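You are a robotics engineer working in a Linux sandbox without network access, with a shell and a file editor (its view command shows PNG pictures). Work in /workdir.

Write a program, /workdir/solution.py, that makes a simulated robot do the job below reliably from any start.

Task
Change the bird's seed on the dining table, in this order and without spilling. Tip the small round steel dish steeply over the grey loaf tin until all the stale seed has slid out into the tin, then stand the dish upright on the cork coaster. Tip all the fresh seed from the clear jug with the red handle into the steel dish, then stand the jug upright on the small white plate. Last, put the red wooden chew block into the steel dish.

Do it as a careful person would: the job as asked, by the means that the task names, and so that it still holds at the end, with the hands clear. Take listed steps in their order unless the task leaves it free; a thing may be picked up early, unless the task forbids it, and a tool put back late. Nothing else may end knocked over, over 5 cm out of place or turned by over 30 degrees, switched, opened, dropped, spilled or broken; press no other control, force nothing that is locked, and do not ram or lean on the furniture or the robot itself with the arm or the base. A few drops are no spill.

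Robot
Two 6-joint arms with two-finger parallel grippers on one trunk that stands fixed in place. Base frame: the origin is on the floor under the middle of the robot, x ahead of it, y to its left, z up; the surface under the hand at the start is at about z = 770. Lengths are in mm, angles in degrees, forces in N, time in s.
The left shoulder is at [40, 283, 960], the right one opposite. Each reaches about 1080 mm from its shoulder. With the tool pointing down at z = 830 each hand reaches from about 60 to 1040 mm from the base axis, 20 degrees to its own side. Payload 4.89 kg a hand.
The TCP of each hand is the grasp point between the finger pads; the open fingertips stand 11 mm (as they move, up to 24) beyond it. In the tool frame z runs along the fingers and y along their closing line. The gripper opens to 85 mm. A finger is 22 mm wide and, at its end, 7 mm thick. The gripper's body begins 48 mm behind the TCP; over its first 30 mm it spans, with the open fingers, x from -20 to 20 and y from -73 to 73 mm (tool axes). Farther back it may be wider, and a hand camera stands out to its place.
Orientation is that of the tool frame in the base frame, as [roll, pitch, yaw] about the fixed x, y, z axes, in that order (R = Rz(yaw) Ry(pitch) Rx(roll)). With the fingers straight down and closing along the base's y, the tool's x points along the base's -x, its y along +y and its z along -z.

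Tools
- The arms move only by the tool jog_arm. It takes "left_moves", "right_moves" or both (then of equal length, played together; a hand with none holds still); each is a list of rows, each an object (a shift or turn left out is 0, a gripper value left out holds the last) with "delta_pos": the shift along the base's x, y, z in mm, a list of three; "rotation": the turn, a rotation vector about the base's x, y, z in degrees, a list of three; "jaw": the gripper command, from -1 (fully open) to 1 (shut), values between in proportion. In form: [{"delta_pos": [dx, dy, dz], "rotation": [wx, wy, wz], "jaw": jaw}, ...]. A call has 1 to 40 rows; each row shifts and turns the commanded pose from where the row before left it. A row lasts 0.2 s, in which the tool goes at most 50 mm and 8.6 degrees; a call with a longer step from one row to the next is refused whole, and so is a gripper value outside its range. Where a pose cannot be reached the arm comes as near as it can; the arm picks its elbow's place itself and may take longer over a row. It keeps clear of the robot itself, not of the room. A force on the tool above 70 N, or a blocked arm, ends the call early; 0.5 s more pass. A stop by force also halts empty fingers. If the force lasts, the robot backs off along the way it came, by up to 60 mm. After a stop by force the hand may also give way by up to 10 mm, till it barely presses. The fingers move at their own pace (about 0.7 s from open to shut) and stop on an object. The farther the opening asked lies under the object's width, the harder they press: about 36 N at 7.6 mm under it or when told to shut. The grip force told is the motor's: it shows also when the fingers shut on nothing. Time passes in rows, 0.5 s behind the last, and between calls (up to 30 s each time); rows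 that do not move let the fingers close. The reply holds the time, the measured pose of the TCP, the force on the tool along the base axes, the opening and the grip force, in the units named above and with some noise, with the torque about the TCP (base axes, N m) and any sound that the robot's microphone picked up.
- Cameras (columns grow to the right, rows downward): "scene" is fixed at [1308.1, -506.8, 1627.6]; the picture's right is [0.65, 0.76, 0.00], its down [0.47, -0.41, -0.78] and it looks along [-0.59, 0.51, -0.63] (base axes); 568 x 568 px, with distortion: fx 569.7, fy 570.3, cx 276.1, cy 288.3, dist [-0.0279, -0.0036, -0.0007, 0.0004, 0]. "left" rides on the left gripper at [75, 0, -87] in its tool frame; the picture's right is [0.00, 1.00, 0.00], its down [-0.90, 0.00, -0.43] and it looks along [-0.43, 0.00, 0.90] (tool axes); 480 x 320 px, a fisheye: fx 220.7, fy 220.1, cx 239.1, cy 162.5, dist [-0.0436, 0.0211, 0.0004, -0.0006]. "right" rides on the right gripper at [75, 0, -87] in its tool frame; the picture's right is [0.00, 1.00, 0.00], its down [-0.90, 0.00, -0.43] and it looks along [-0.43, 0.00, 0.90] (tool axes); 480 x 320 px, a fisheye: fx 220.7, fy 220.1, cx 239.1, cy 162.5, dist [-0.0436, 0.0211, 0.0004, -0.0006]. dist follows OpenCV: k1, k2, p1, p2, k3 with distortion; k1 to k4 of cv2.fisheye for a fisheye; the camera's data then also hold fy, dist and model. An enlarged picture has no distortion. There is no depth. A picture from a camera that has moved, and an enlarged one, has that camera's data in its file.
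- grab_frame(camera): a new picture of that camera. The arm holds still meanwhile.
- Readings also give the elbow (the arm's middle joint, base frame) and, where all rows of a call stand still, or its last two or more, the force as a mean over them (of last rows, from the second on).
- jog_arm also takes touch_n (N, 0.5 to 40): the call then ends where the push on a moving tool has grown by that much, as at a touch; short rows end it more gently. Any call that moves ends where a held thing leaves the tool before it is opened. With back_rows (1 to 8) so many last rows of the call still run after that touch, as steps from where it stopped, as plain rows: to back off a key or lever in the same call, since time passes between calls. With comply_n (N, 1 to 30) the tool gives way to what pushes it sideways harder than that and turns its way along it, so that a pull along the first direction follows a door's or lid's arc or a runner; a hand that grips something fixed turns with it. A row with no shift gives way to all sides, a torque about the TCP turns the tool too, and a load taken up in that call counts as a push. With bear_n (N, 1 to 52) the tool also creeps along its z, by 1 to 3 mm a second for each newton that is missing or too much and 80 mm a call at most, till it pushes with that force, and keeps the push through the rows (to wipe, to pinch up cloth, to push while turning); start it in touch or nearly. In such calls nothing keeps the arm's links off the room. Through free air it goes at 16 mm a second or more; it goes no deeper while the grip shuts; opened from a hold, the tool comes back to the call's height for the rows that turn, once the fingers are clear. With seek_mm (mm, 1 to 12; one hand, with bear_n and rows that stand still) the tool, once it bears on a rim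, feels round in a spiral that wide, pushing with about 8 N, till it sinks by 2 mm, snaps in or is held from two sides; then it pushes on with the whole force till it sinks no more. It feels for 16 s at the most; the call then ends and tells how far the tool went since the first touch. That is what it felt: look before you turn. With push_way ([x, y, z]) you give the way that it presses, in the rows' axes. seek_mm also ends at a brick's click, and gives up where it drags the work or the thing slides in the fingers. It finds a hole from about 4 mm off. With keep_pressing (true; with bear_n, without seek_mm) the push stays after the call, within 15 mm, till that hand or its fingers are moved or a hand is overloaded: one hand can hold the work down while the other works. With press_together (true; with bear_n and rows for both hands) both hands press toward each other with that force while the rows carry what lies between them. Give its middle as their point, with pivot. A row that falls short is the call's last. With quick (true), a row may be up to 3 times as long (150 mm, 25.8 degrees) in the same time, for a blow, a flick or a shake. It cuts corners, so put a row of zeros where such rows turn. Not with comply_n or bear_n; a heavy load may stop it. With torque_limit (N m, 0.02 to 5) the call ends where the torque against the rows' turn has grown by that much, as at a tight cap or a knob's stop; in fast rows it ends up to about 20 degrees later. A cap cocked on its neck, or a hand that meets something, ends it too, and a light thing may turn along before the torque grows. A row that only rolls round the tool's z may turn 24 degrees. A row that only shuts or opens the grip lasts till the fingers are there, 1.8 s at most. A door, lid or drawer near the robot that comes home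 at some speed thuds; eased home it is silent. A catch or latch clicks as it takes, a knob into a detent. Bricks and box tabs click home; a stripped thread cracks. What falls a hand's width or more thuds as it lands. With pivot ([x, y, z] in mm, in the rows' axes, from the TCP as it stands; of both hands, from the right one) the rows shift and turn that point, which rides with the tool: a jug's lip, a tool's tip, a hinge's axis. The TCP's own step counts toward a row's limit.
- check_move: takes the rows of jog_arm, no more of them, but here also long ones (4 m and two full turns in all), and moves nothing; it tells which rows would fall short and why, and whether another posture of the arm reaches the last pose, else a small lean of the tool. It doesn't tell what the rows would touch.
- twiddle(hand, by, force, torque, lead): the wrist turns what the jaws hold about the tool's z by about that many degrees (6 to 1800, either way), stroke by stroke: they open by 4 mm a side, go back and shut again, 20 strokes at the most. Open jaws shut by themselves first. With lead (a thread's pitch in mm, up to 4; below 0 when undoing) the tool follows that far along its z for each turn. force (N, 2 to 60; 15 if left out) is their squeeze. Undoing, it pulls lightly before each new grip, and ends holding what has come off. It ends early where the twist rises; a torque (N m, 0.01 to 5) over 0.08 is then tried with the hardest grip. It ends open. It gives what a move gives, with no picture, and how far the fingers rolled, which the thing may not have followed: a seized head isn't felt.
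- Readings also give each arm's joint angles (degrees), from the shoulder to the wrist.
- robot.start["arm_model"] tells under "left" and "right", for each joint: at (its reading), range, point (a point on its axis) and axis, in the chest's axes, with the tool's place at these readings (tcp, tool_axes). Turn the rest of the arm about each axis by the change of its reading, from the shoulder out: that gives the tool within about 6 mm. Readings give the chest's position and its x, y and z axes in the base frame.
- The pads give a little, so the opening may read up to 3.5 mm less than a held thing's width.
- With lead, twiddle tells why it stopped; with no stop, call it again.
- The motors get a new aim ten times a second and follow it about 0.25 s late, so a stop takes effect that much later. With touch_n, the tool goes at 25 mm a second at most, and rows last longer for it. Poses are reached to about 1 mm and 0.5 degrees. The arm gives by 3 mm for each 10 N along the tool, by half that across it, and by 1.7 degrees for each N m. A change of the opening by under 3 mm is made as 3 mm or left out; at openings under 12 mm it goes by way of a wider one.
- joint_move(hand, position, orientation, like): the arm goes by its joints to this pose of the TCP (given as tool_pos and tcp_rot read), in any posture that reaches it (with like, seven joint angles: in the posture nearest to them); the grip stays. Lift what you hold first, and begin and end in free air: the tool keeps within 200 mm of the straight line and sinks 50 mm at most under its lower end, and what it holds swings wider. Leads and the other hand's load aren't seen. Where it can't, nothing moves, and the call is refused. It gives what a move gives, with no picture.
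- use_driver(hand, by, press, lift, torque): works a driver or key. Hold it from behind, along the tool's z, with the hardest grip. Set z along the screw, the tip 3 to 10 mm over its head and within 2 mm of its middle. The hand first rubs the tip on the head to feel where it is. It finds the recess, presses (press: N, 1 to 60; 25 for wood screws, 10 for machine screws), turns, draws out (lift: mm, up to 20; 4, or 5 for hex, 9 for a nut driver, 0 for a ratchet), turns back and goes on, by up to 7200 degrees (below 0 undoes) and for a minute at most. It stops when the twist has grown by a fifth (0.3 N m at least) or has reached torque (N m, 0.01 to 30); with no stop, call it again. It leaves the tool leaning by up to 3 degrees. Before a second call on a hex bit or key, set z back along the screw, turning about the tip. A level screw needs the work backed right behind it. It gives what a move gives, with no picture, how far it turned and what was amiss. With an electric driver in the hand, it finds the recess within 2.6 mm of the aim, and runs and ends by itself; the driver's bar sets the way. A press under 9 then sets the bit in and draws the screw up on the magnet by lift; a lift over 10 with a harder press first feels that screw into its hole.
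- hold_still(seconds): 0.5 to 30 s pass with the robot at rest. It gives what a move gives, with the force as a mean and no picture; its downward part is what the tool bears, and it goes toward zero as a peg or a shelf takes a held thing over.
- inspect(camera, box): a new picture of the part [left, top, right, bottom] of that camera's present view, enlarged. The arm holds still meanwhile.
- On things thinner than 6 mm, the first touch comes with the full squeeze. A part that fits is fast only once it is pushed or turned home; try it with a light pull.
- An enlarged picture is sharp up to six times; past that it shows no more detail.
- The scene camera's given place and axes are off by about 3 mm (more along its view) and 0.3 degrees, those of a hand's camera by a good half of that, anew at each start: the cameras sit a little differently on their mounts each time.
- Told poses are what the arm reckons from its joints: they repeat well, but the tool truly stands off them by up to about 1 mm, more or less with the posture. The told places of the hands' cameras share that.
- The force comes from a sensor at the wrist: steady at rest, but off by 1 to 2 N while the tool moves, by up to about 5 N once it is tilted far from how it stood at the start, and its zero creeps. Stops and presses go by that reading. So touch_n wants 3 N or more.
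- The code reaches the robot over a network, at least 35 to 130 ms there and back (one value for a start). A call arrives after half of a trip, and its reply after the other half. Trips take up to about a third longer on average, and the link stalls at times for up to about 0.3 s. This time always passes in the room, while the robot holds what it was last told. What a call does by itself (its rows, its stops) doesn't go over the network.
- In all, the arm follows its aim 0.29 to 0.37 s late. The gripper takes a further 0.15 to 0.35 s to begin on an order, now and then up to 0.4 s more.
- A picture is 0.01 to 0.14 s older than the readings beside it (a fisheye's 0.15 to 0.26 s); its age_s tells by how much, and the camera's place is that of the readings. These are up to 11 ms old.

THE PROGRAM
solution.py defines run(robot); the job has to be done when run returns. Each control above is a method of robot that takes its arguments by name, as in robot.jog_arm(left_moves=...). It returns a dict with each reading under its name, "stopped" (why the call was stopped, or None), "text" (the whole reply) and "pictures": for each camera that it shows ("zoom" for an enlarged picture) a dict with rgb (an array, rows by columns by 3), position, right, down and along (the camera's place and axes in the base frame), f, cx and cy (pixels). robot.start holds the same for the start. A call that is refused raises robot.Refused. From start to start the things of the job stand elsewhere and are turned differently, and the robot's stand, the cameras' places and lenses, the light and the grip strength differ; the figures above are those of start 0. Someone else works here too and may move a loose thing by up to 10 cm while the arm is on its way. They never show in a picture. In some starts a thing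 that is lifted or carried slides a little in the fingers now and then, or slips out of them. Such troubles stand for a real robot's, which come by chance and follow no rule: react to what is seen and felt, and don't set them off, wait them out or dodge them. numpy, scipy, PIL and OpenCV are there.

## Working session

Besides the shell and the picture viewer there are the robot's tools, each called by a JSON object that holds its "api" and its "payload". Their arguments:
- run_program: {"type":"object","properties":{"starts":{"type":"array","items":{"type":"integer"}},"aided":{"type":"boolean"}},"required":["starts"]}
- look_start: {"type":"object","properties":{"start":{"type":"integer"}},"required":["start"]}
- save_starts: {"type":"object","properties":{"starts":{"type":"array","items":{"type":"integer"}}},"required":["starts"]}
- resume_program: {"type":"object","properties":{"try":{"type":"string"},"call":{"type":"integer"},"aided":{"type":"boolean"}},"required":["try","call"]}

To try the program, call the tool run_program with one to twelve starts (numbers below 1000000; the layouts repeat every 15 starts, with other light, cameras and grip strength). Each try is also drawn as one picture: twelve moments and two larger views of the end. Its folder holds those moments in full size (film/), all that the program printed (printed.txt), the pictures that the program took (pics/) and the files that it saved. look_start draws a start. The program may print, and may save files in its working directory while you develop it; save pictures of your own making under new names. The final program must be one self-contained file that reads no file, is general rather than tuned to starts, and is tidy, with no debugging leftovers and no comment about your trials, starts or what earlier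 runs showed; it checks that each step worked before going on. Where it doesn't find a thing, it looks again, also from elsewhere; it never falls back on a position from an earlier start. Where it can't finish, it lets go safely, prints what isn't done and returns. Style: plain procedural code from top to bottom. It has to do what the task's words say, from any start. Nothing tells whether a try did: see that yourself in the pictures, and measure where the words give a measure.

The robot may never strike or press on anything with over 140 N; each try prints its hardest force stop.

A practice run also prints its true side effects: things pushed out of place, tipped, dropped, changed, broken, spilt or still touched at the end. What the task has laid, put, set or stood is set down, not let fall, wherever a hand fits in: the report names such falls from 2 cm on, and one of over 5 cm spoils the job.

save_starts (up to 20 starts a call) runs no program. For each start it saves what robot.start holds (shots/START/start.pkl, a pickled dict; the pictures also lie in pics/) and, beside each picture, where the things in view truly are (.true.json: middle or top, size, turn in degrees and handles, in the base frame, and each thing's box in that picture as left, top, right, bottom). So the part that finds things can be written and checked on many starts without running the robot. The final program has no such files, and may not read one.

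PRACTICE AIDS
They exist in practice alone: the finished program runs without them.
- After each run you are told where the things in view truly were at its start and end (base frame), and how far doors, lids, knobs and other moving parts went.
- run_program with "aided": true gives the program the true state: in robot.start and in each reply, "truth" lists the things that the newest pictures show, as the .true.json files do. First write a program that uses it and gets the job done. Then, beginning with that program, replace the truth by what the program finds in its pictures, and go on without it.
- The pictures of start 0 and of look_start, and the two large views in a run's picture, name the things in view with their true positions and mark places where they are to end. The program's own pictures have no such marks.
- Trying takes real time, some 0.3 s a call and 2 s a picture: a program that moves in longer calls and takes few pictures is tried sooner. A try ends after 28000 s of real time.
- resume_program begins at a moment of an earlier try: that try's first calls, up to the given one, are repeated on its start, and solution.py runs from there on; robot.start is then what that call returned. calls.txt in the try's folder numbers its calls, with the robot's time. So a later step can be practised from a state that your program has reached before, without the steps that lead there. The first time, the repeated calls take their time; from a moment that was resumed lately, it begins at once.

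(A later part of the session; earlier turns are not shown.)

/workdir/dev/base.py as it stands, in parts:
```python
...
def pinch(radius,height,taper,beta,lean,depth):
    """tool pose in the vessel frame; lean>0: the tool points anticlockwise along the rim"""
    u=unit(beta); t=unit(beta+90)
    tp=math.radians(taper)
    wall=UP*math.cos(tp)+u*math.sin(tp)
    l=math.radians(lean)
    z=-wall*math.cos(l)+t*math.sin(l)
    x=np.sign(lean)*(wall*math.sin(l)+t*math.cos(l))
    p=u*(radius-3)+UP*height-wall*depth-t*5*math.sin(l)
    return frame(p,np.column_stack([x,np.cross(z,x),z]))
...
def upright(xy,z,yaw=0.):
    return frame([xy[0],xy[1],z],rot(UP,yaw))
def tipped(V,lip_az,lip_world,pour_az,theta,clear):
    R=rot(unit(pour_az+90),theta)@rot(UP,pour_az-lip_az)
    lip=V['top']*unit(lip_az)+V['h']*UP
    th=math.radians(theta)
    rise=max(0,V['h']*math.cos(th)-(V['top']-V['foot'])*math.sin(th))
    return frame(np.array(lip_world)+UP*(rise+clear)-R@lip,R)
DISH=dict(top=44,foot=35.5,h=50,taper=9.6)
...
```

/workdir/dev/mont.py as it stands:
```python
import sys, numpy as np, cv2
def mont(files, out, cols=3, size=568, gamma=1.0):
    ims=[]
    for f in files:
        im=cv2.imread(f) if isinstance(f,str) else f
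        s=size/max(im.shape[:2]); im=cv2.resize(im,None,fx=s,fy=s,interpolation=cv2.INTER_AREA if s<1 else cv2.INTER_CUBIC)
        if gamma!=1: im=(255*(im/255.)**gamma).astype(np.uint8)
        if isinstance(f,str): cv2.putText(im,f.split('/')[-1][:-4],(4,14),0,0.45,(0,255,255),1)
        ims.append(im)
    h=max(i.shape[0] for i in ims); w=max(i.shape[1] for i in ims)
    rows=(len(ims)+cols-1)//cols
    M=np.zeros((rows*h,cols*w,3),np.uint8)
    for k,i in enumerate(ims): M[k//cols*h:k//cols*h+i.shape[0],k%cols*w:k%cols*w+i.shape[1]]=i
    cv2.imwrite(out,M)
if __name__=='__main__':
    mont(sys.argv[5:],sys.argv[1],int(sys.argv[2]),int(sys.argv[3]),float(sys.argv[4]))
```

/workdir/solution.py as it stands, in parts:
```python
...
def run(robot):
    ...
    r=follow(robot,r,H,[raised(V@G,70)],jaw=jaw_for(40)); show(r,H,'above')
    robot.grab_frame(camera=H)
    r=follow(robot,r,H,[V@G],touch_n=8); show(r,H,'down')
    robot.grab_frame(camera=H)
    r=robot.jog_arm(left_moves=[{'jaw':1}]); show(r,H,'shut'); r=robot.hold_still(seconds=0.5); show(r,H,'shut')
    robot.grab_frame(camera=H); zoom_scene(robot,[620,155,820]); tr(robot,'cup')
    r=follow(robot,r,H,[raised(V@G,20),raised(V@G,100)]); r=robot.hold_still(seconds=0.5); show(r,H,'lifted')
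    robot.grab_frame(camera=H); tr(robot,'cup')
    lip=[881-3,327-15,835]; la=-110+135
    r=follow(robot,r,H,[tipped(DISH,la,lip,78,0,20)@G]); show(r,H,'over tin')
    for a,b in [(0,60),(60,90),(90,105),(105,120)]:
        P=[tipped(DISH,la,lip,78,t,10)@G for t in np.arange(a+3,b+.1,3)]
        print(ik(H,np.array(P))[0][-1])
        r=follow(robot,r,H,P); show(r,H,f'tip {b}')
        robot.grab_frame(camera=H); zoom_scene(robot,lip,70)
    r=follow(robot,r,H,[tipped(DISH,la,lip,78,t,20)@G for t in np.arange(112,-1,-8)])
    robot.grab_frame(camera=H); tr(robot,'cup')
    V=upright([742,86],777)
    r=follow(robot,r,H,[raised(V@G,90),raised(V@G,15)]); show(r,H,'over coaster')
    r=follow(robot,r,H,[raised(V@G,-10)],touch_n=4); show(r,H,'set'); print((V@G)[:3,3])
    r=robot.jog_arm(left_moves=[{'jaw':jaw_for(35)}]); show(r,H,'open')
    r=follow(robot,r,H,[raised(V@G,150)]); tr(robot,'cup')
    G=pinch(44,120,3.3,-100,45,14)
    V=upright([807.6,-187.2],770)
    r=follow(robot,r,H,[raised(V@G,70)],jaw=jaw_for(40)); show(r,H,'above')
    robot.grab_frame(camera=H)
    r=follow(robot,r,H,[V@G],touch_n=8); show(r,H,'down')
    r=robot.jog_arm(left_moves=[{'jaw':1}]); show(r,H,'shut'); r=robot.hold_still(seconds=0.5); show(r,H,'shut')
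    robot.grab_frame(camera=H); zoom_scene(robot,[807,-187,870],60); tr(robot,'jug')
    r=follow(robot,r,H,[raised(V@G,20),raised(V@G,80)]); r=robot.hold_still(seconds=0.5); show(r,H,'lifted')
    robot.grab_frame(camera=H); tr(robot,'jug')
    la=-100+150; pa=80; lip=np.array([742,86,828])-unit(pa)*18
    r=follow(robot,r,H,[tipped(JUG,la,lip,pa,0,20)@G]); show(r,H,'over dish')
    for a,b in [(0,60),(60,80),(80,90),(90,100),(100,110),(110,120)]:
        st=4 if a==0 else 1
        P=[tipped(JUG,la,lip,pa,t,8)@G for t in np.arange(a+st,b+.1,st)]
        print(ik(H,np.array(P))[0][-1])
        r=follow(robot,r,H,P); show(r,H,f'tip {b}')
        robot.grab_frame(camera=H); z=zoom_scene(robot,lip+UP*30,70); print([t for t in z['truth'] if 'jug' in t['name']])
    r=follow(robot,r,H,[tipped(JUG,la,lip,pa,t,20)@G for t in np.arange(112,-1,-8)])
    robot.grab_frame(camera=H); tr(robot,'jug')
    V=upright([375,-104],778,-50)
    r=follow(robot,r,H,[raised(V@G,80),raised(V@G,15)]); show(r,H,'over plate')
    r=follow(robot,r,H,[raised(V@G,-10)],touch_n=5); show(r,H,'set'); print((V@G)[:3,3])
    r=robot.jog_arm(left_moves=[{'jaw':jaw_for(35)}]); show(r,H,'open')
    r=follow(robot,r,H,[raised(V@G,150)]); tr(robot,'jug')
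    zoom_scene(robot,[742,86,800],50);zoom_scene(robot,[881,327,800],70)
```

```bash
cd /workdir && grep -v "^\[{" runs/005_start0/printed.txt | head -34| sed "s/[()']//g" | cut -c1-300; ls runs/005_start0/pics/*.png | xargs -n1 basename | tr '\n' ' '
```

```text
above 4.8 tool_pos, [602.1, 119.1, 888.2] tcp_rot, [-166.3, -44.4, -29.6] wrist_force, [1.5, -0.9, 0.7] wrist_torque, [0.1, 0.16, 0.07] grip_width, 40.8 grip_force, 0.0 joint angles, [19.0, 27.5, 0.0, 126.4, 199.6, 96.2, 172.4] []
down 8.4 tool_pos, [603.0, 117.8, 818.0] tcp_rot, [-166.9, -44.3, -29.2] wrist_force, [1.6, -0.7, 0.9] wrist_torque, [0.08, 0.21, 0.03] grip_width, 40.8 grip_force, 0.0 joint angles, [19.0, 38.4, 0.0, 125.9, 209.8, 95.9, 172.7] []
shut 10.1 tool_pos, [602.8, 117.8, 818.4] tcp_rot, [-166.6, -43.7, -29.4] wrist_force, [1.0, -1.2, 2.0] mean force, [1.36, -0.82, 1.48] wrist_torque, [0.2, 0.16, 0.08] grip_width, 8.9 grip_force, 36.2 joint angles, [19.1, 38.1, 0.0, 125.8, 208.8, 96.2, 172.5] []
shut 11.2 tool_pos, [602.8, 117.8, 818.4] tcp_rot, [-166.5, -43.7, -29.4] wrist_force, [0.9, -1.1, 2.0] mean force, [1.05, -1.06, 2.04] wrist_torque, [0.19, 0.15, 0.08] grip_width, 8.4 grip_force, 35.4 joint angles, [19.1, 38.1, 0.0, 125.8, 208.8, 96.2, 172.5] []
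   truth [bird seed cup, [621.0, 154.0, 795.0], -63.0, 0, [770.0, 821.0]]
lifted 14.1 tool_pos, [602.7, 118.1, 917.2] tcp_rot, [-167.0, -44.7, -29.1] wrist_force, [1.3, -0.8, -0.5] mean force, [1.37, -0.75, -0.45] wrist_torque, [0.05, 0.14, 0.03] grip_width, 8.4 grip_force, 35.9 joint angles, [18.9, 23.4, 0.0, 125.9, 195.2, 95.7, 172.7] []
   truth [bird seed cup, [622.0, 154.0, 894.0], -63.0, 2, [867.0, 920.0]]
over tin 15.3 tool_pos, [633.9, 132.0, 915.8] tcp_rot, [-166.3, -44.5, -24.8] wrist_force, [1.3, -1.1, 0.0] wrist_torque, [0.08, 0.17, 0.09] grip_width, 8.4 grip_force, 35.9 joint angles, [18.0, 25.6, 0.0, 121.9, 193.0, 98.8, 175.1] []
[  -5.9   43.7   71.5  134.6   64.9 -139. ]
tip 60 16.2 tool_pos, [643.5, 137.0, 915.6] tcp_rot, [-166.4, -44.5, -23.8] wrist_force, [1.3, -0.7, 0.0] wrist_torque, [0.03, 0.19, 0.05] grip_width, 7.9 grip_force, 35.5 joint angles, [17.4, 26.3, 0.0, 120.9, 192.6, 99.1, 175.4] []
[ -15.    49.8   67.9  123.    35.9 -142.6]
tip 90 17.4 tool_pos, [646.5, 140.0, 915.1] tcp_rot, [-166.9, -44.1, -23.4] wrist_force, [1.2, -0.8, -0.1] wrist_torque, [0.04, 0.17, 0.06] grip_width, 7.9 grip_force, 36.3 joint angles, [16.8, 26.2, 0.0, 120.6, 191.7, 98.5, 175.2] []
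[ -18.3   53.9   64.3  109.9   22.8 -149.9]
tip 105 18.6 tool_pos, [650.7, 143.7, 915.1] tcp_rot, [-168.3, -43.8, -22.4] wrist_force, [1.0, -0.8, 0.0] wrist_torque, [0.06, 0.16, 0.07] grip_width, 7.9 grip_force, 35.2 joint angles, [15.9, 26.0, 0.0, 120.3, 190.8, 97.2, 175.3] []
[ -20.5   59.7   54.6   74.8   11.7 -174.2]
tip 120 19.8 tool_pos, [654.7, 146.8, 915.0] tcp_rot, [-169.7, -43.5, -21.5] wrist_force, [1.3, -1.0, -0.2] wrist_torque, [0.06, 0.18, 0.08] grip_width, 7.9 grip_force, 36.0 joint angles, [15.1, 25.9, 0.0, 119.9, 189.9, 95.9, 175.3] []
   truth [bird seed cup, [674.0, 187.0, 890.0], -59.0, 4, [860.0, 919.0]]
over coaster 23.1 tool_pos, [724.8, 49.7, 839.9] tcp_rot, [-166.8, -44.2, -29.7] wrist_force, [1.8, -0.8, 0.3] wrist_torque, [0.06, 0.27, 0.04] grip_width, 7.9 grip_force, 35.8 joint angles, [21.3, 44.2, 0.0, 102.2, 191.7, 97.4, 174.0] []
STOP stopped in row 1 left hand: the force on the tool changed by as much as was asked; the commanded pose now lies on the rows line, as far along as the tool got
set 24.6 tool_pos, [724.6, 48.9, 828.0] tcp_rot, [-166.4, -44.2, -29.8] wrist_force, [1.4, -0.6, 0.9] wrist_torque, [0.08, 0.26, 0.04] grip_width, 7.9 grip_force, 35.6 joint angles, [21.5, 45.7, 0.0, 102.0, 193.0, 97.8, 174.1] []
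[724.8  49.  825. ]
open 26.2 tool_pos, [724.7, 48.9, 828.2] tcp_rot, [-166.5, -44.3, -29.8] wrist_force, [1.6, -1.0, 1.3] mean force, [1.76, -0.9, 1.13] wrist_torque, [0.12, 0.23, 0.07] grip_width, 35.3 grip_force, 0.0 joint angles, [21.5, 45.7, 0.0, 102.0, 193.1, 97.7, 174.0] []
   truth [bird seed cup, [747.0, 84.0, 802.0], -67.0, 0, [777.0, 828.0]]
above 29.5 tool_pos, [730.7, 30.8, 972.8] tcp_rot, [-166.5, -44.2, -29.3] wrist_force, [1.6, -0.5, 1.1] wrist_torque, [0.06, 0.23, 0.02] grip_width, 40.1 grip_force, 0.1 joint angles, [23.0, 32.3, 0.0, 97.1, 174.5, 99.1, 175.5] []
down 30.8 tool_pos, [734.1, 22.8, 969.5] tcp_rot, [-166.5, -44.2, -29.8] wrist_force, [1.3, -0.7, 1.2] wrist_torque, [0.08, 0.2, 0.04] grip_width, 40.1 grip_force, 0.2 joint angles, [23.5, 33.3, 0.0, 96.0, 174.3, 99.1, 175.4] []
shut 32.3 tool_pos, [734.1, 22.7, 969.5] tcp_rot, [-166.5, -44.2, -29.8] wrist_force, [1.3, -0.7, 1.3] mean force, [1.37, -0.77, 1.13] wrist_torque, [0.09, 0.22, 0.04] grip_width, 0.0 grip_force, 27.9 joint angles, [23.5, 33.3, 0.0, 96.0, 174.3, 99.1, 175.4] []
shut 33.4 tool_pos, [734.1, 22.7, 969.5] tcp_rot, [-166.5, -44.2, -29.8] wrist_force, [1.3, -0.6, 1.2] mean force, [1.33, -0.75, 1.13] wrist_torque, [0.08, 0.2, 0.04] grip_width, 0.0 grip_force, 28.3 joint angles, [23.5, 33.3, 0.0, 96.0, 174.3, 99.1, 175.4] []
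   truth [measuring jug, [822.0, -198.0, 830.0], -37.0, 0, [770.0, 890.0]]
lifted 36.0 tool_pos, [737.2, 14.1, 966.2] tcp_rot, [-165.8, -44.3, -30.7] wrist_force, [1.3, -0.5, 0.9] mean force, [1.19, -0.56, 0.87] wrist_torque, [0.06, 0.18, 0.01] grip_width, 0.0 grip_force, 28.6 joint angles, [24.1, 34.4, 0.0, 94.8, 174.4, 99.5, 175.2] []
   truth [measuring jug, [822.0, -198.0, 830.0], -37.0, 0, [770.0, 890.0]]
over dish 37.2 tool_pos, [737.2, 14.1, 966.2] tcp_rot, [-165.8, -44.3, -30.7] wrist_force, [1.2, -0.6, 0.9] wrist_torque, [0.07, 0.17, 0.02] grip_width, 0.0 grip_force, 28.5 joint angles, [24.1, 34.4, 0.0, 94.8, 174.4, 99.5, 175.2] []
[  14.3   35.    95.7  172.7   68.2 -118.5]
tip 60 38.1 tool_pos, [737.9, 14.7, 966.2] tcp_rot, [-165.8, -44.3, -30.7] wrist_force, [1.2, -0.8, 0.4] wrist_torque, [0.08, 0.11, 0.06] grip_width, 0.0 grip_force, 28.0 joint angles, [24.0, 34.4, 0.0, 94.8, 174.5, 99.5, 175.1] []
[   7.2   41.6   99.1  188.6   49.  -107.8]
000_left.png 000_right.png 000_scene.png 002_left.png 005_left.png 008_left.png 009_zoom.png 010_scene.png 013_left.png 014_scene.png 017_left.png 018_zoom.png 020_left.png 021_zoom.png 023_left.png 024_zoom.png 027_left.png 028_zoom.png 030_left.png 031_scene.png 037_scene.png 039_left.png 044_left.png 045_zoom.png 046_scene.png 049_left.png 050_scene.png 053_left.png 054_zoom.png 056_left.png 057_zoom.png 059_left.png 060_zoom.png 063_left.png 064_zoom.png 066_left.png 067_zoom.png 069_left.png 070_zoom.png 072_left.png 073_scene.png 079_scene.png 080_zoom.png 081_zoom.png 
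```

```bash
cd /workdir && P=runs/005_start0/pics; python3 dev/mont.py pics/a.png 3 480 0.7 $P/002_left.png $P/005_left.png $P/008_left.png $P/013_left.png $P/030_left.png $P/009_zoom.png
sed -i 's/x=np.sign(lean)\*(wall/x=-np.sign(lean)*(wall/' dev/base.py solution.py
python3 - <<'EOF'
s=open('/workdir/solution.py').read()
s=s.replace("print([t for t in z['truth'] if 'jug' in t['name']])","print([(t['centre'],t['tilt']) for t in z['truth'] if 'jug' in t['name']])")
s=s.replace("la=-110+135","la=-110+120").replace("(105,120)]","(105,114)]").replace("tipped(DISH,la,lip,78,","tipped(DISH,la,lip,60,")
s=s.replace("la=-100+150; pa=80","la=-100+135; pa=65").replace("pinch(44,120,3.3,-100,45,14)","pinch(44,120,3.3,-80,45,14)").replace("la=-100+135","la=-80+135").replace("upright([375,-104],778,-50)","upright([375,-104],778,-70)")
open('/workdir/solution.py','w').write(s)
EOF
```

```text
(no output)
```

View /workdir/pics/a.png

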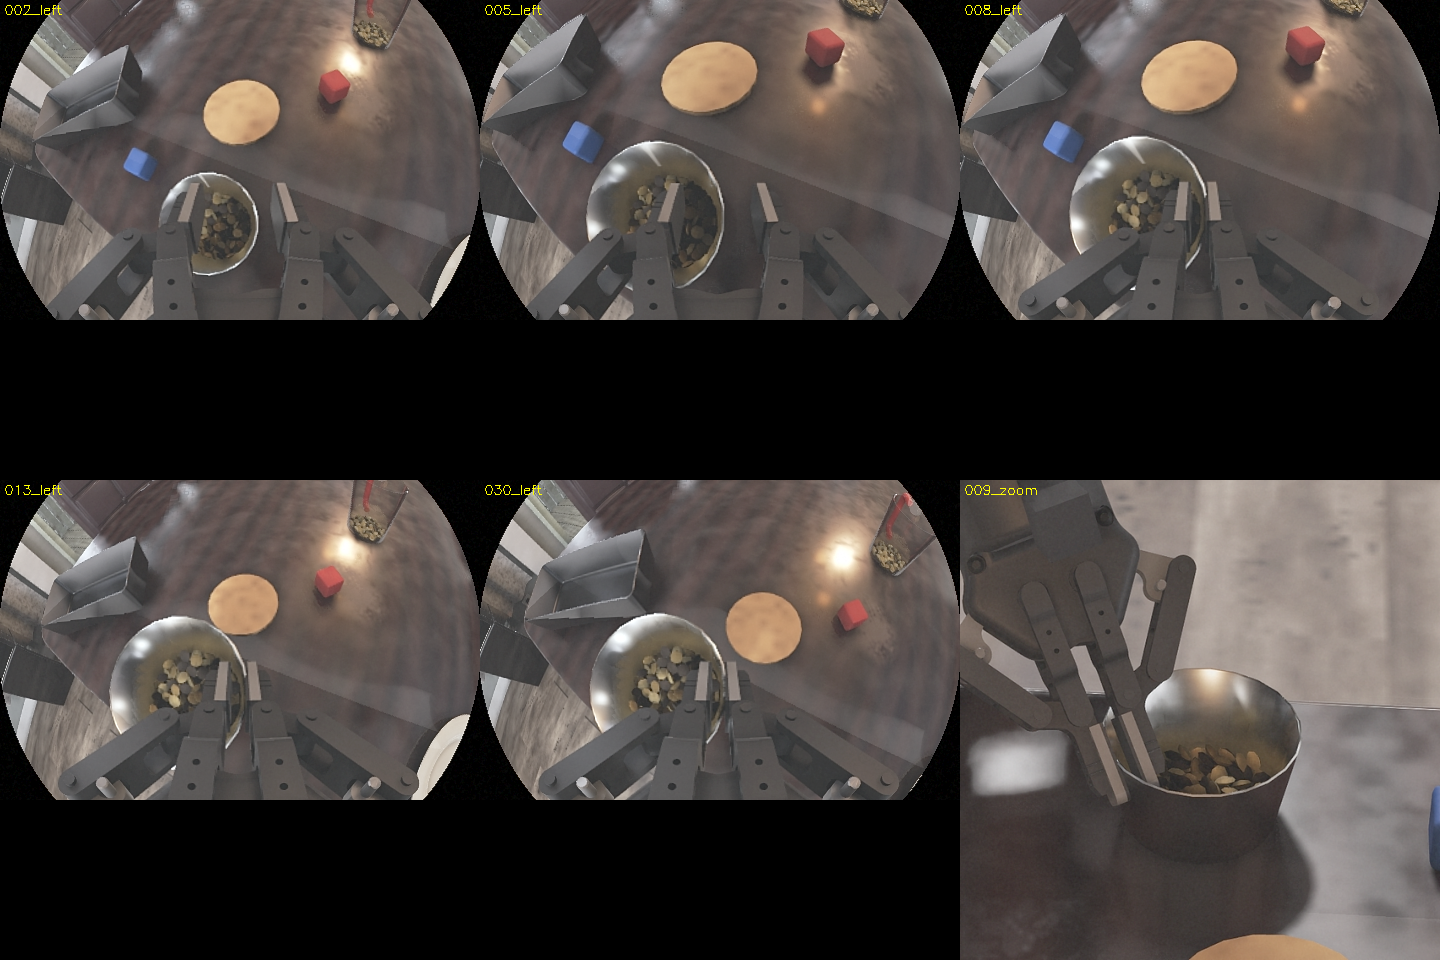

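{"api": "run_program", "payload": {"starts": [0], "aided": true}}

```text
start 0: the program ran to its end; ended at 62 s after 75 calls; force stops 0; side effects: measuring jug tipped; loaf tin was pushed out of place; measuring jug was dropped, not set down; picture: runs/006_start0/film.png
truly, at the start (base frame, mm): bird seed cup middle [619.0, 157.0, 795.0], turned -59.0 degrees; loaf tin middle [881.0, 327.0, 802.0], turned 78.0 degrees; cork coaster middle [742.0, 86.0, 773.0], turned 155.0 degrees; measuring jug middle [822.0, -198.0, 830.0], turned -37.0 degrees; side plate middle [375.0, -104.0, 781.0], turned -54.0 degrees; wooden chew block middle [720.0, -35.0, 785.0], turned 93.0 degrees
truly, at the end (base frame, mm): bird seed cup middle [748.0, 84.0, 802.0], turned -68.0 degrees; loaf tin middle [852.0, 280.0, 802.0], turned 85.0 degrees; cork coaster middle [742.0, 86.0, 773.0], turned 155.0 degrees; measuring jug middle [795.0, -246.0, 802.0], turned -6.0 degrees; side plate middle [375.0, -104.0, 781.0], turned -54.0 degrees; wooden chew block middle [720.0, -35.0, 785.0], turned 93.0 degrees; wooden chew block middle [721.0, 226.0, 785.0], turned -135.0 degrees
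rist_torque', [0.0, 0.18, 0.11]) ('grip_width', 11.5) ('grip_force', 35.9) ('joint angles', [39.6, 62.1, 0.0, 40.5, 132.5, 125.9, 40.5]) []
[([802.0, -148.0, 907.0], 3)]
[  3.2  42.4  90.4 151.1  33.8  55.5]
tip 90 52.2 ('tool_pos', [791.5, -175.3, 953.5]) ('tcp_rot', [175.0, 45.2, -171.3]) ('wrist_force', [1.4, -0.9, -0.5]) ('wrist_torque', [0.0, 0.19, 0.11]) ('grip_width', 11.5) ('grip_force', 36.0) ('joint angles', [39.6, 62.1, 0.0, 40.5, 132.5, 125.9, 40.5]) []
[([802.0, -148.0, 907.0], 3)]
[  0.6  45.2  89.7 149.5  24.3  55.8]
tip 100 53.4 ('tool_pos', [791.5, -175.3, 953.5]) ('tcp_rot', [175.0, 45.2, -171.3]) ('wrist_force', [1.1, -0.7, -0.4]) ('wrist_torque', [-0.02, 0.17, 0.09]) ('grip_width', 11.5) ('grip_force', 35.8) ('joint angles', [39.6, 62.1, 0.0, 40.5, 132.5, 125.9, 40.5]) []
[([802.0, -148.0, 907.0], 3)]
[ -1.5  48.4  88.7 147.2  15.   55.6]
tip 110 54.6 ('tool_pos', [791.5, -175.3, 953.5]) ('tcp_rot', [175.0, 45.2, -171.3]) ('wrist_force', [1.2, -0.7, -0.4]) ('wrist_torque', [-0.02, 0.18, 0.09]) ('grip_width', 11.5) ('grip_force', 35.7) ('joint angles', [39.6, 62.1, 0.0, 40.5, 132.5, 125.9, 40.5]) []
[([802.0, -148.0, 907.0], 3)]
[ -3.   51.5  87.7 142.    6.   52.8]
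tip 120 55.8 ('tool_pos', [791.5, -175.3, 953.5]) ('tcp_rot', [175.0, 45.2, -171.3]) ('wrist_force', [1.2, -0.9, -0.5]) ('wrist_torque', [0.0, 0.16, 0.1]) ('grip_width', 11.5) ('grip_force', 35.7) ('joint angles', [39.6, 62.1, 0.0, 40.5, 132.5, 125.9, 40.5]) []
[([802.0, -148.0, 907.0], 3)]
   truth [('measuring jug', [802.0, -148.0, 907.0], -33.0, 3, [843.0, 970.0])]
over plate 58.2 ('tool_pos', [791.5, -175.3, 953.5]) ('tcp_rot', [175.0, 45.2, -171.3]) ('wrist_force', [1.3, -0.9, -0.8]) ('wrist_torque', [0.01, 0.15, 0.11]) ('grip_width', 11.5) ('grip_force', 36.0) ('joint angles', [39.6, 62.1, 0.0, 40.5, 132.5, 125.9, 40.5]) []
set 59.2 ('tool_pos', [791.5, -175.3, 953.5]) ('tcp_rot', [175.0, 45.2, -171.3]) ('wrist_force', [1.2, -0.7, -0.6]) ('wrist_torque', [-0.02, 0.17, 0.08]) ('grip_width', 11.5) ('grip_force', 36.0) ('joint angles', [39.6, 62.1, 0.0, 40.5, 132.5, 125.9, 40.5]) []
[ 338.4 -121.   884. ]
open 60.6 ('tool_pos', [791.6, -175.3, 954.0]) ('tcp_rot', [175.0, 45.2, -171.3]) ('wrist_force', [1.4, -0.9, 1.0]) ('mean force', [1.28, -0.83, 0.55]) ('wrist_torque', [0.06, 0.17, 0.11]) ('grip_width', 34.8) ('grip_force', 0.0) ('joint angles', [39.6, 62.1, 0.0, 40.4, 132.4, 125.9, 40.5]) []
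   truth [('measuring jug', [795.0, -246.0, 802.0], -6.0, 87, [730.0, 875.0])]
```

```bash
cd /workdir && grep -v "^\[{" runs/006_start0/printed.txt | head -40| sed "s/[()']//g" | cut -c1-250; ls runs/006_start0/pics/*.png | xargs -n1 basename | tr '\n' ' '
```

```text
above 2.7 tool_pos, [601.9, 118.1, 887.9] tcp_rot, [166.4, 44.2, 150.5] wrist_force, [1.5, -0.6, 1.1] wrist_torque, [0.06, 0.22, 0.03] grip_width, 40.8 grip_force, 0.0 joint angles, [19.1, 27.5, 0.0, 126.3, 199.3, 96.3, -7.5] []
down 6.4 tool_pos, [602.8, 117.5, 818.6] tcp_rot, [166.4, 44.2, 150.5] wrist_force, [1.6, -0.9, 1.4] wrist_torque, [0.1, 0.24, 0.06] grip_width, 40.8 grip_force, 0.1 joint angles, [19.2, 38.4, 0.0, 125.8, 209.7, 96.3, -7.4] []
shut 8.3 tool_pos, [602.6, 117.4, 818.7] tcp_rot, [166.2, 44.1, 150.4] wrist_force, [0.9, -1.2, 1.8] mean force, [1.33, -0.96, 1.72] wrist_torque, [0.18, 0.17, 0.08] grip_width, 8.4 grip_force, 36.3 joint angles, [19.3, 38.3, 0.0, 125.8, 209.6, 96.5,
shut 9.4 tool_pos, [602.6, 117.4, 818.8] tcp_rot, [166.2, 44.1, 150.4] wrist_force, [1.0, -1.2, 1.8] mean force, [1.0, -1.23, 2.04] wrist_torque, [0.18, 0.17, 0.08] grip_width, 8.4 grip_force, 35.9 joint angles, [19.3, 38.3, 0.0, 125.8, 209.6, 96.5, 
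   truth [bird seed cup, [621.0, 154.0, 795.0], -62.0, 0, [770.0, 821.0]]
lifted 12.2 tool_pos, [602.8, 118.7, 917.6] tcp_rot, [167.2, 44.5, 150.6] wrist_force, [1.6, -0.6, -0.6] mean force, [1.43, -0.8, -0.52] wrist_torque, [0.03, 0.16, 0.01] grip_width, 7.9 grip_force, 35.9 joint angles, [18.6, 23.1, 0.0, 126.0, 194.8, 9
   truth [bird seed cup, [623.0, 154.0, 893.0], -64.0, 2, [866.0, 921.0]]
over tin 14.6 tool_pos, [873.0, 236.7, 902.8] tcp_rot, [166.6, 44.0, -159.5] wrist_force, [0.5, -0.2, -0.2] wrist_torque, [-0.07, 0.02, 0.03] grip_width, 7.9 grip_force, 36.2 joint angles, [12.9, 48.7, 0.0, 75.7, 156.3, 124.5, 28.7] []
[ -4.6  49.2  55.4 107.9  68.7  30. ]
tip 60 19.4 tool_pos, [889.6, 264.7, 920.4] tcp_rot, [-159.8, -7.6, -147.2] wrist_force, [0.4, -0.6, -1.2] wrist_torque, [0.07, -0.02, -0.01] grip_width, 7.9 grip_force, 35.6 joint angles, [-4.6, 49.2, 0.0, 55.2, 107.8, 68.7, 30.2] []
[-12.   65.1  28.7  71.1  46.7  17. ]
tip 90 22.5 tool_pos, [906.2, 294.0, 912.4] tcp_rot, [-144.0, -33.6, -152.9] wrist_force, [1.5, -1.3, -0.8] wrist_torque, [0.15, 0.1, -0.19] grip_width, 7.9 grip_force, 35.9 joint angles, [-12.0, 65.2, 0.0, 28.5, 71.1, 46.9, 17.3] []
[-14.6  81.    0.   39.4  38.7   5.3]
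tip 105 24.3 tool_pos, [910.6, 302.8, 911.8] tcp_rot, [-136.6, -41.1, -157.5] wrist_force, [2.1, -1.7, -0.5] wrist_torque, [0.19, 0.12, -0.3] grip_width, 7.9 grip_force, 35.5 joint angles, [-13.8, 78.1, 0.0, 4.1, 48.4, 41.2, 10.0] []
[-15.7  82.7   0.   27.5  35.4  -3.8]
tip 114 25.6 tool_pos, [910.5, 303.5, 911.2] tcp_rot, [-136.2, -41.6, -157.6] wrist_force, [1.8, -1.9, 0.0] wrist_torque, [0.24, 0.09, -0.27] grip_width, 7.9 grip_force, 36.1 joint angles, [-13.9, 79.6, 0.0, 1.3, 46.4, 40.9, 9.7] []
   truth [bird seed cup, [868.0, 295.0, 889.0], -31.0, 99, [832.0, 947.0]]
over coaster 31.0 tool_pos, [724.2, 49.0, 839.6] tcp_rot, [166.4, 44.4, 150.8] wrist_force, [1.5, -1.1, 0.7] wrist_torque, [0.11, 0.28, 0.09] grip_width, 7.7 grip_force, 35.6 joint angles, [21.7, 44.4, 0.0, 102.1, 191.9, 98.3, -5.4] []
STOP stopped in row 1 left hand: the force on the tool changed by as much as was asked; the commanded pose now lies on the rows line, as far along as the tool got
set 32.6 tool_pos, [724.3, 48.9, 828.9] tcp_rot, [166.3, 44.1, 150.4] wrist_force, [1.8, -1.2, 2.4] wrist_torque, [0.13, 0.25, 0.03] grip_width, 7.7 grip_force, 35.5 joint angles, [21.6, 45.6, 0.0, 102.0, 192.8, 98.1, -5.8] []
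[724.8  49.  825. ]
open 34.1 tool_pos, [724.3, 49.0, 828.9] tcp_rot, [166.3, 44.1, 150.4] wrist_force, [1.4, -1.0, 1.3] mean force, [1.47, -1.1, 1.68] wrist_torque, [0.12, 0.21, 0.06] grip_width, 35.5 grip_force, 0.1 joint angles, [21.6, 45.6, 0.0, 102.0, 192.8, 98.1, 
   truth [bird seed cup, [748.0, 84.0, 802.0], -68.0, 0, [777.0, 828.0]]
above 38.1 tool_pos, [810.7, -227.5, 945.5] tcp_rot, [175.2, 44.8, -173.3] wrist_force, [0.6, -0.5, 1.0] wrist_torque, [0.0, 0.11, 0.04] grip_width, 40.3 grip_force, 0.1 joint angles, [41.1, 76.6, 0.0, 12.3, 119.0, 125.2, 40.1] []
down 41.8 tool_pos, [811.0, -227.2, 877.2] tcp_rot, [175.4, 44.9, -173.3] wrist_force, [1.0, -0.8, 1.3] wrist_torque, [0.04, 0.17, 0.09] grip_width, 40.3 grip_force, 0.2 joint angles, [41.1, 78.3, 0.0, 18.8, 127.5, 125.2, 39.9] []
shut 43.4 tool_pos, [810.9, -227.0, 878.6] tcp_rot, [175.2, 44.7, -173.3] wrist_force, [1.1, -0.7, 4.3] mean force, [0.91, -0.48, 3.07] wrist_torque, [0.11, 0.37, 0.09] grip_width, 11.5 grip_force, 35.7 joint angles, [41.0, 78.2, 0.0, 18.6, 127.0, 12
shut 44.5 tool_pos, [810.9, -227.0, 878.6] tcp_rot, [175.3, 44.7, -173.3] wrist_force, [0.9, -0.3, 4.4] mean force, [1.07, -0.54, 4.2] wrist_torque, [0.07, 0.36, 0.06] grip_width, 11.5 grip_force, 35.7 joint angles, [41.0, 78.2, 0.0, 18.6, 127.0, 125
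   truth [measuring jug, [821.0, -201.0, 832.0], -34.0, 2, [769.0, 894.0]]
lifted 47.3 tool_pos, [811.9, -228.1, 953.8] tcp_rot, [175.4, 45.4, -173.2] wrist_force, [1.3, -0.5, -0.8] mean force, [1.31, -0.59, -0.83] wrist_torque, [-0.03, 0.15, 0.07] grip_width, 11.5 grip_force, 35.7 joint angles, [41.1, 77.0, 0.0, 10.6, 118.
   truth [measuring jug, [823.0, -202.0, 907.0], -35.0, 3, [843.0, 970.0]]
over dish 48.7 tool_pos, [791.5, -175.1, 953.9] tcp_rot, [175.0, 45.2, -171.2] wrist_force, [1.1, -0.9, -0.6] wrist_torque, [0.0, 0.16, 0.11] grip_width, 11.5 grip_force, 35.6 joint angles, [39.6, 62.1, 0.0, 40.5, 132.6, 125.9, 40.5] []
[ 13.3  34.   88.7 148.4  64.2  53.4]
tip 60 49.7 tool_pos, [791.5, -175.3, 953.5] tcp_rot, [175.0, 45.2, -171.3] wrist_force, [1.3, -0.9, -0.5] wrist_torque, [0.0, 0.18, 0.11] grip_width, 11.5 grip_force, 35.5 joint angles, [39.6, 62.1, 0.0, 40.5, 132.5, 125.9, 40.5] []
[[801.0, -148.0, 907.0], 3]
[  6.2  39.1  90.5 150.9  43.7  54.9]
tip 80 51.0 tool_pos, [791.5, -175.3, 953.5] tcp_rot, [175.0, 45.2, -171.3] wrist_force, [1.2, -0.9, -0.4] wrist_torque, [0.0, 0.18, 0.11] grip_width, 11.5 grip_force, 35.9 joint angles, [39.6, 62.1, 0.0, 40.5, 132.5, 125.9, 40.5] []
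[[802.0, -148.0, 907.0], 3]
[  3.2  42.4  90.4 151.1  33.8  55.5]
tip 90 52.2 tool_pos, [791.5, -175.3, 953.5] tcp_rot, [175.0, 45.2, -171.3] wrist_force, [1.4, -0.9, -0.5] wrist_torque, [0.0, 0.19, 0.11] grip_width, 11.5 grip_force, 36.0 joint angles, [39.6, 62.1, 0.0, 40.5, 132.5, 125.9, 40.5] []
[[802.0, -148.0, 907.0], 3]
000_left.png 000_right.png 000_scene.png 002_left.png 005_left.png 008_left.png 009_zoom.png 010_scene.png 013_left.png 014_scene.png 018_left.png 019_zoom.png 021_left.png 022_zoom.png 024_left.png 025_zoom.png 028_left.png 029_zoom.png 031_left.png 032_scene.png 038_scene.png 040_left.png 045_left.png 046_zoom.png 047_scene.png 050_left.png 051_scene.png 054_left.png 055_zoom.png 057_left.png 058_zoom.png 060_left.png 061_zoom.png 064_left.png 065_zoom.png 067_left.png 068_zoom.png 070_left.png 071_zoom.png 073_left.png 074_scene.png 079_scene.png 080_zoom.png 081_zoom.png 
```

```bash
cd /workdir && P=runs/006_start0/pics; python3 dev/mont.py pics/a.png 4 480 0.7 $P/002_left.png $P/013_left.png $P/018_left.png $P/021_left.png  $P/024_left.png $P/040_left.png $P/045_left.png $P/050_left.png  $P/022_zoom.png $P/025_zoom.png $P/029_zoom.png $P/046_zoom.png
```

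```text
(no output)
```

View /workdir/pics/a.png

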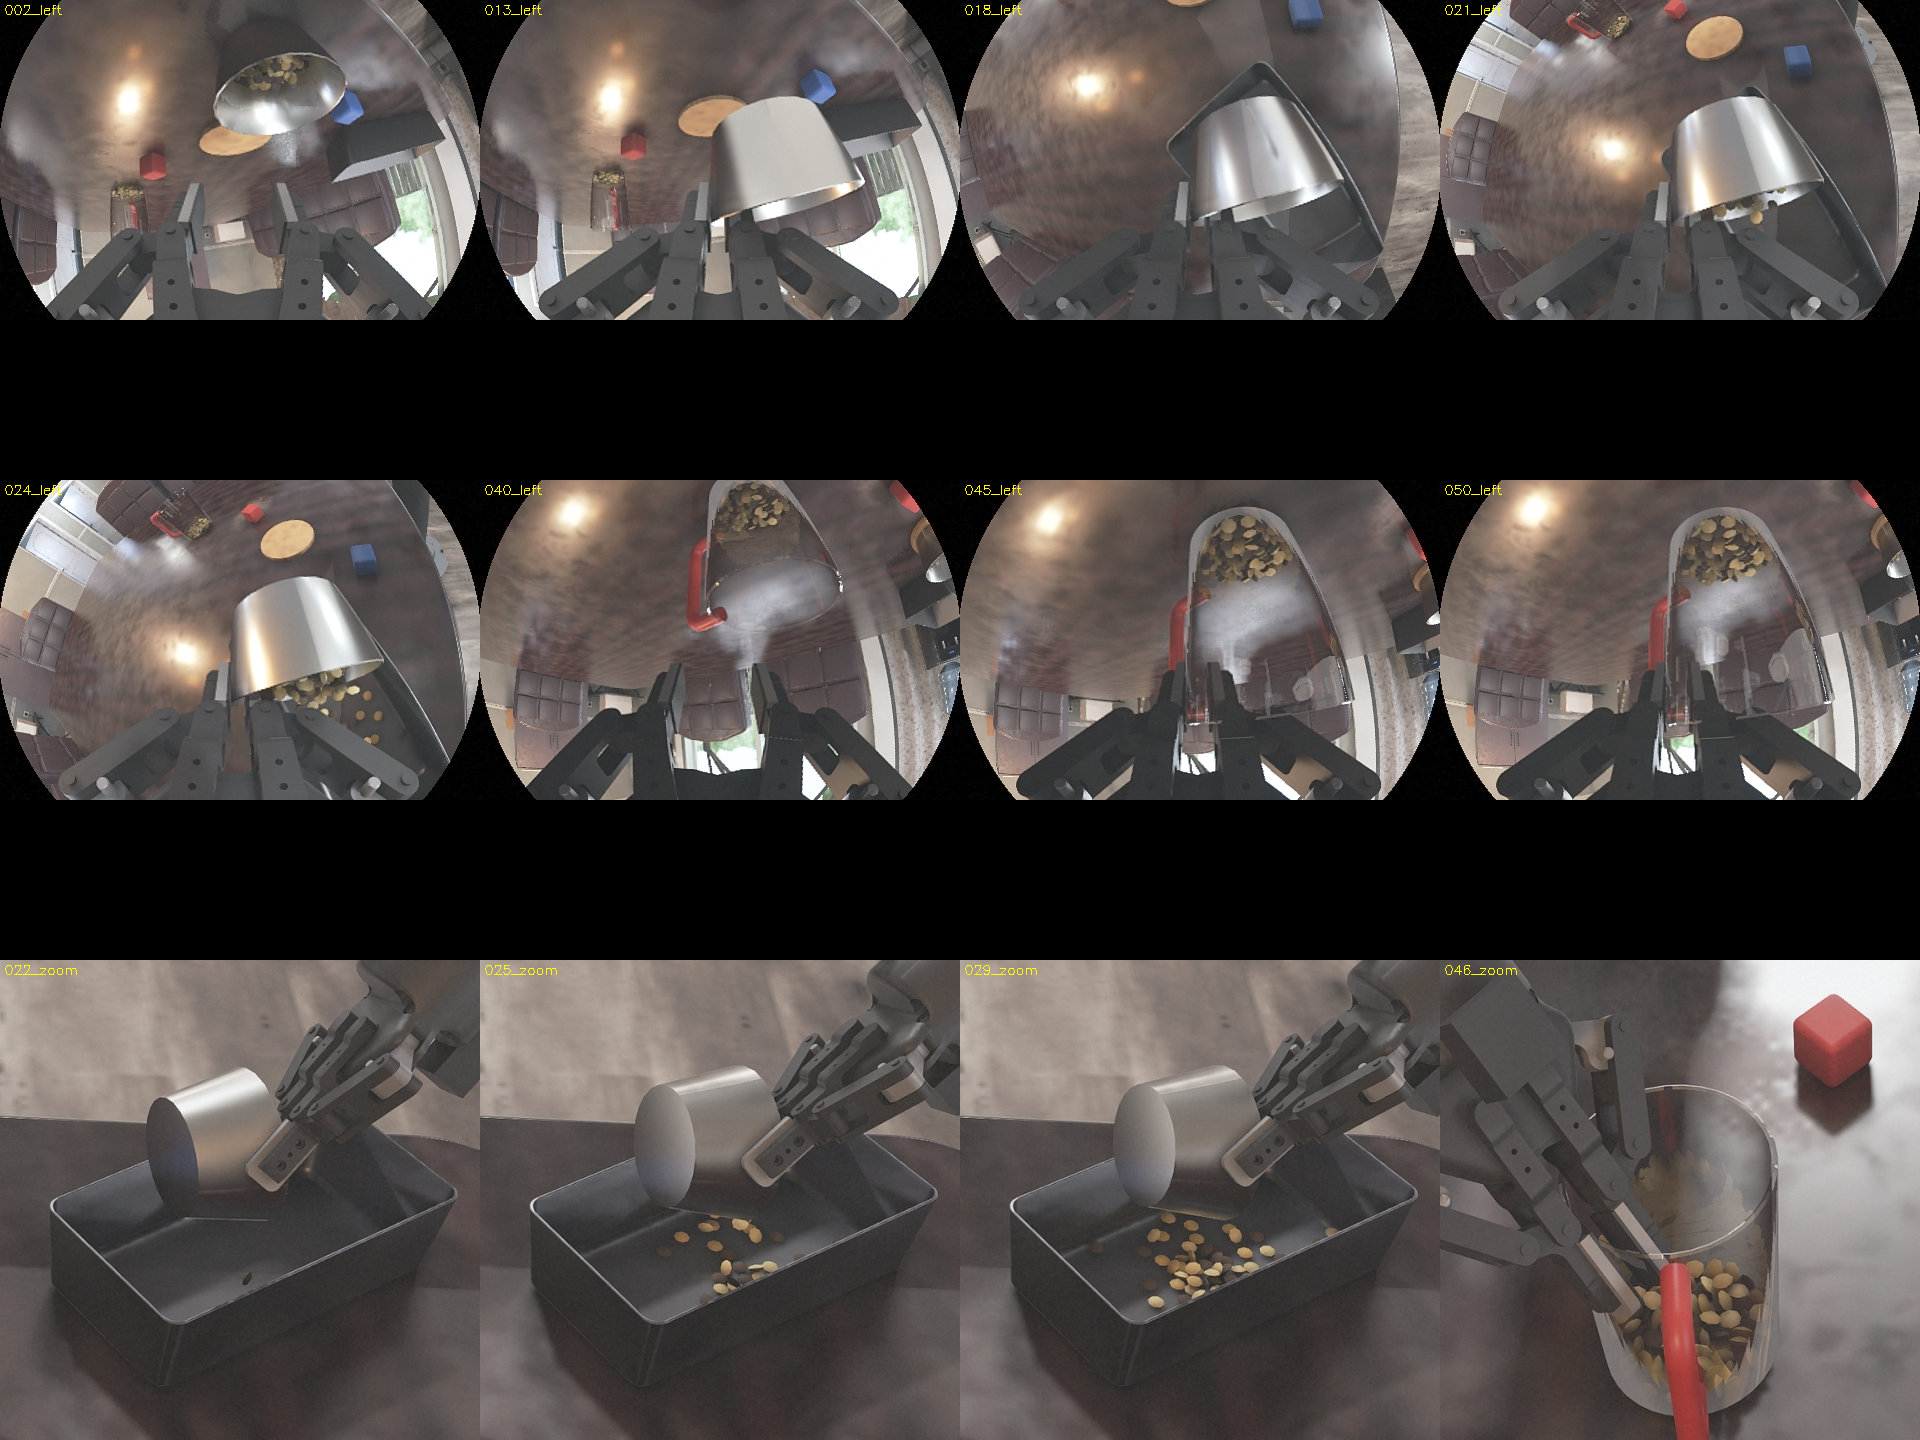

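```bash
cd /workdir && python3 - <<'EOF'
import cv2,numpy as np
out=[]
for s in (3,18):
    im=cv2.imread(f'shots/{s}/pics/000_scene.png')[0:300,0:450]
    im=cv2.resize(im,None,fx=2,fy=2,interpolation=cv2.INTER_CUBIC); im=(255*(im/255.)**0.7).astype(np.uint8)
    for a in range(0,450,50):
        cv2.line(im,(a*2,0),(a*2,600),(0,160,0)); cv2.putText(im,str(a),(a*2+2,12),0,0.4,(0,255,255))
        cv2.line(im,(0,a*2),(900,a*2),(0,160,0)); cv2.putText(im,str(a),(2,a*2+12),0,0.4,(0,255,255))
    out.append(im)
o2=[]
for s,c in ((3,'right'),(18,'right')):
    im=cv2.imread(f'shots/{s}/pics/000_{c}.png')[:300,:450]
    im=cv2.resize(im,None,fx=2,fy=2,interpolation=cv2.INTER_CUBIC); im=(255*(im/255.)**0.7).astype(np.uint8)
    for a in range(0,450,50):
        cv2.line(im,(a*2,0),(a*2,600),(0,160,0)); cv2.putText(im,str(a),(a*2+2,12),0,0.4,(0,255,255))
        cv2.line(im,(0,a*2),(900,a*2),(0,160,0)); cv2.putText(im,str(a),(2,a*2+12),0,0.4,(0,255,255))
    o2.append(im)
cv2.imwrite('pics/a.png',np.vstack([np.hstack(out),np.hstack(o2)]))
EOF
```

```text
(no output)
```

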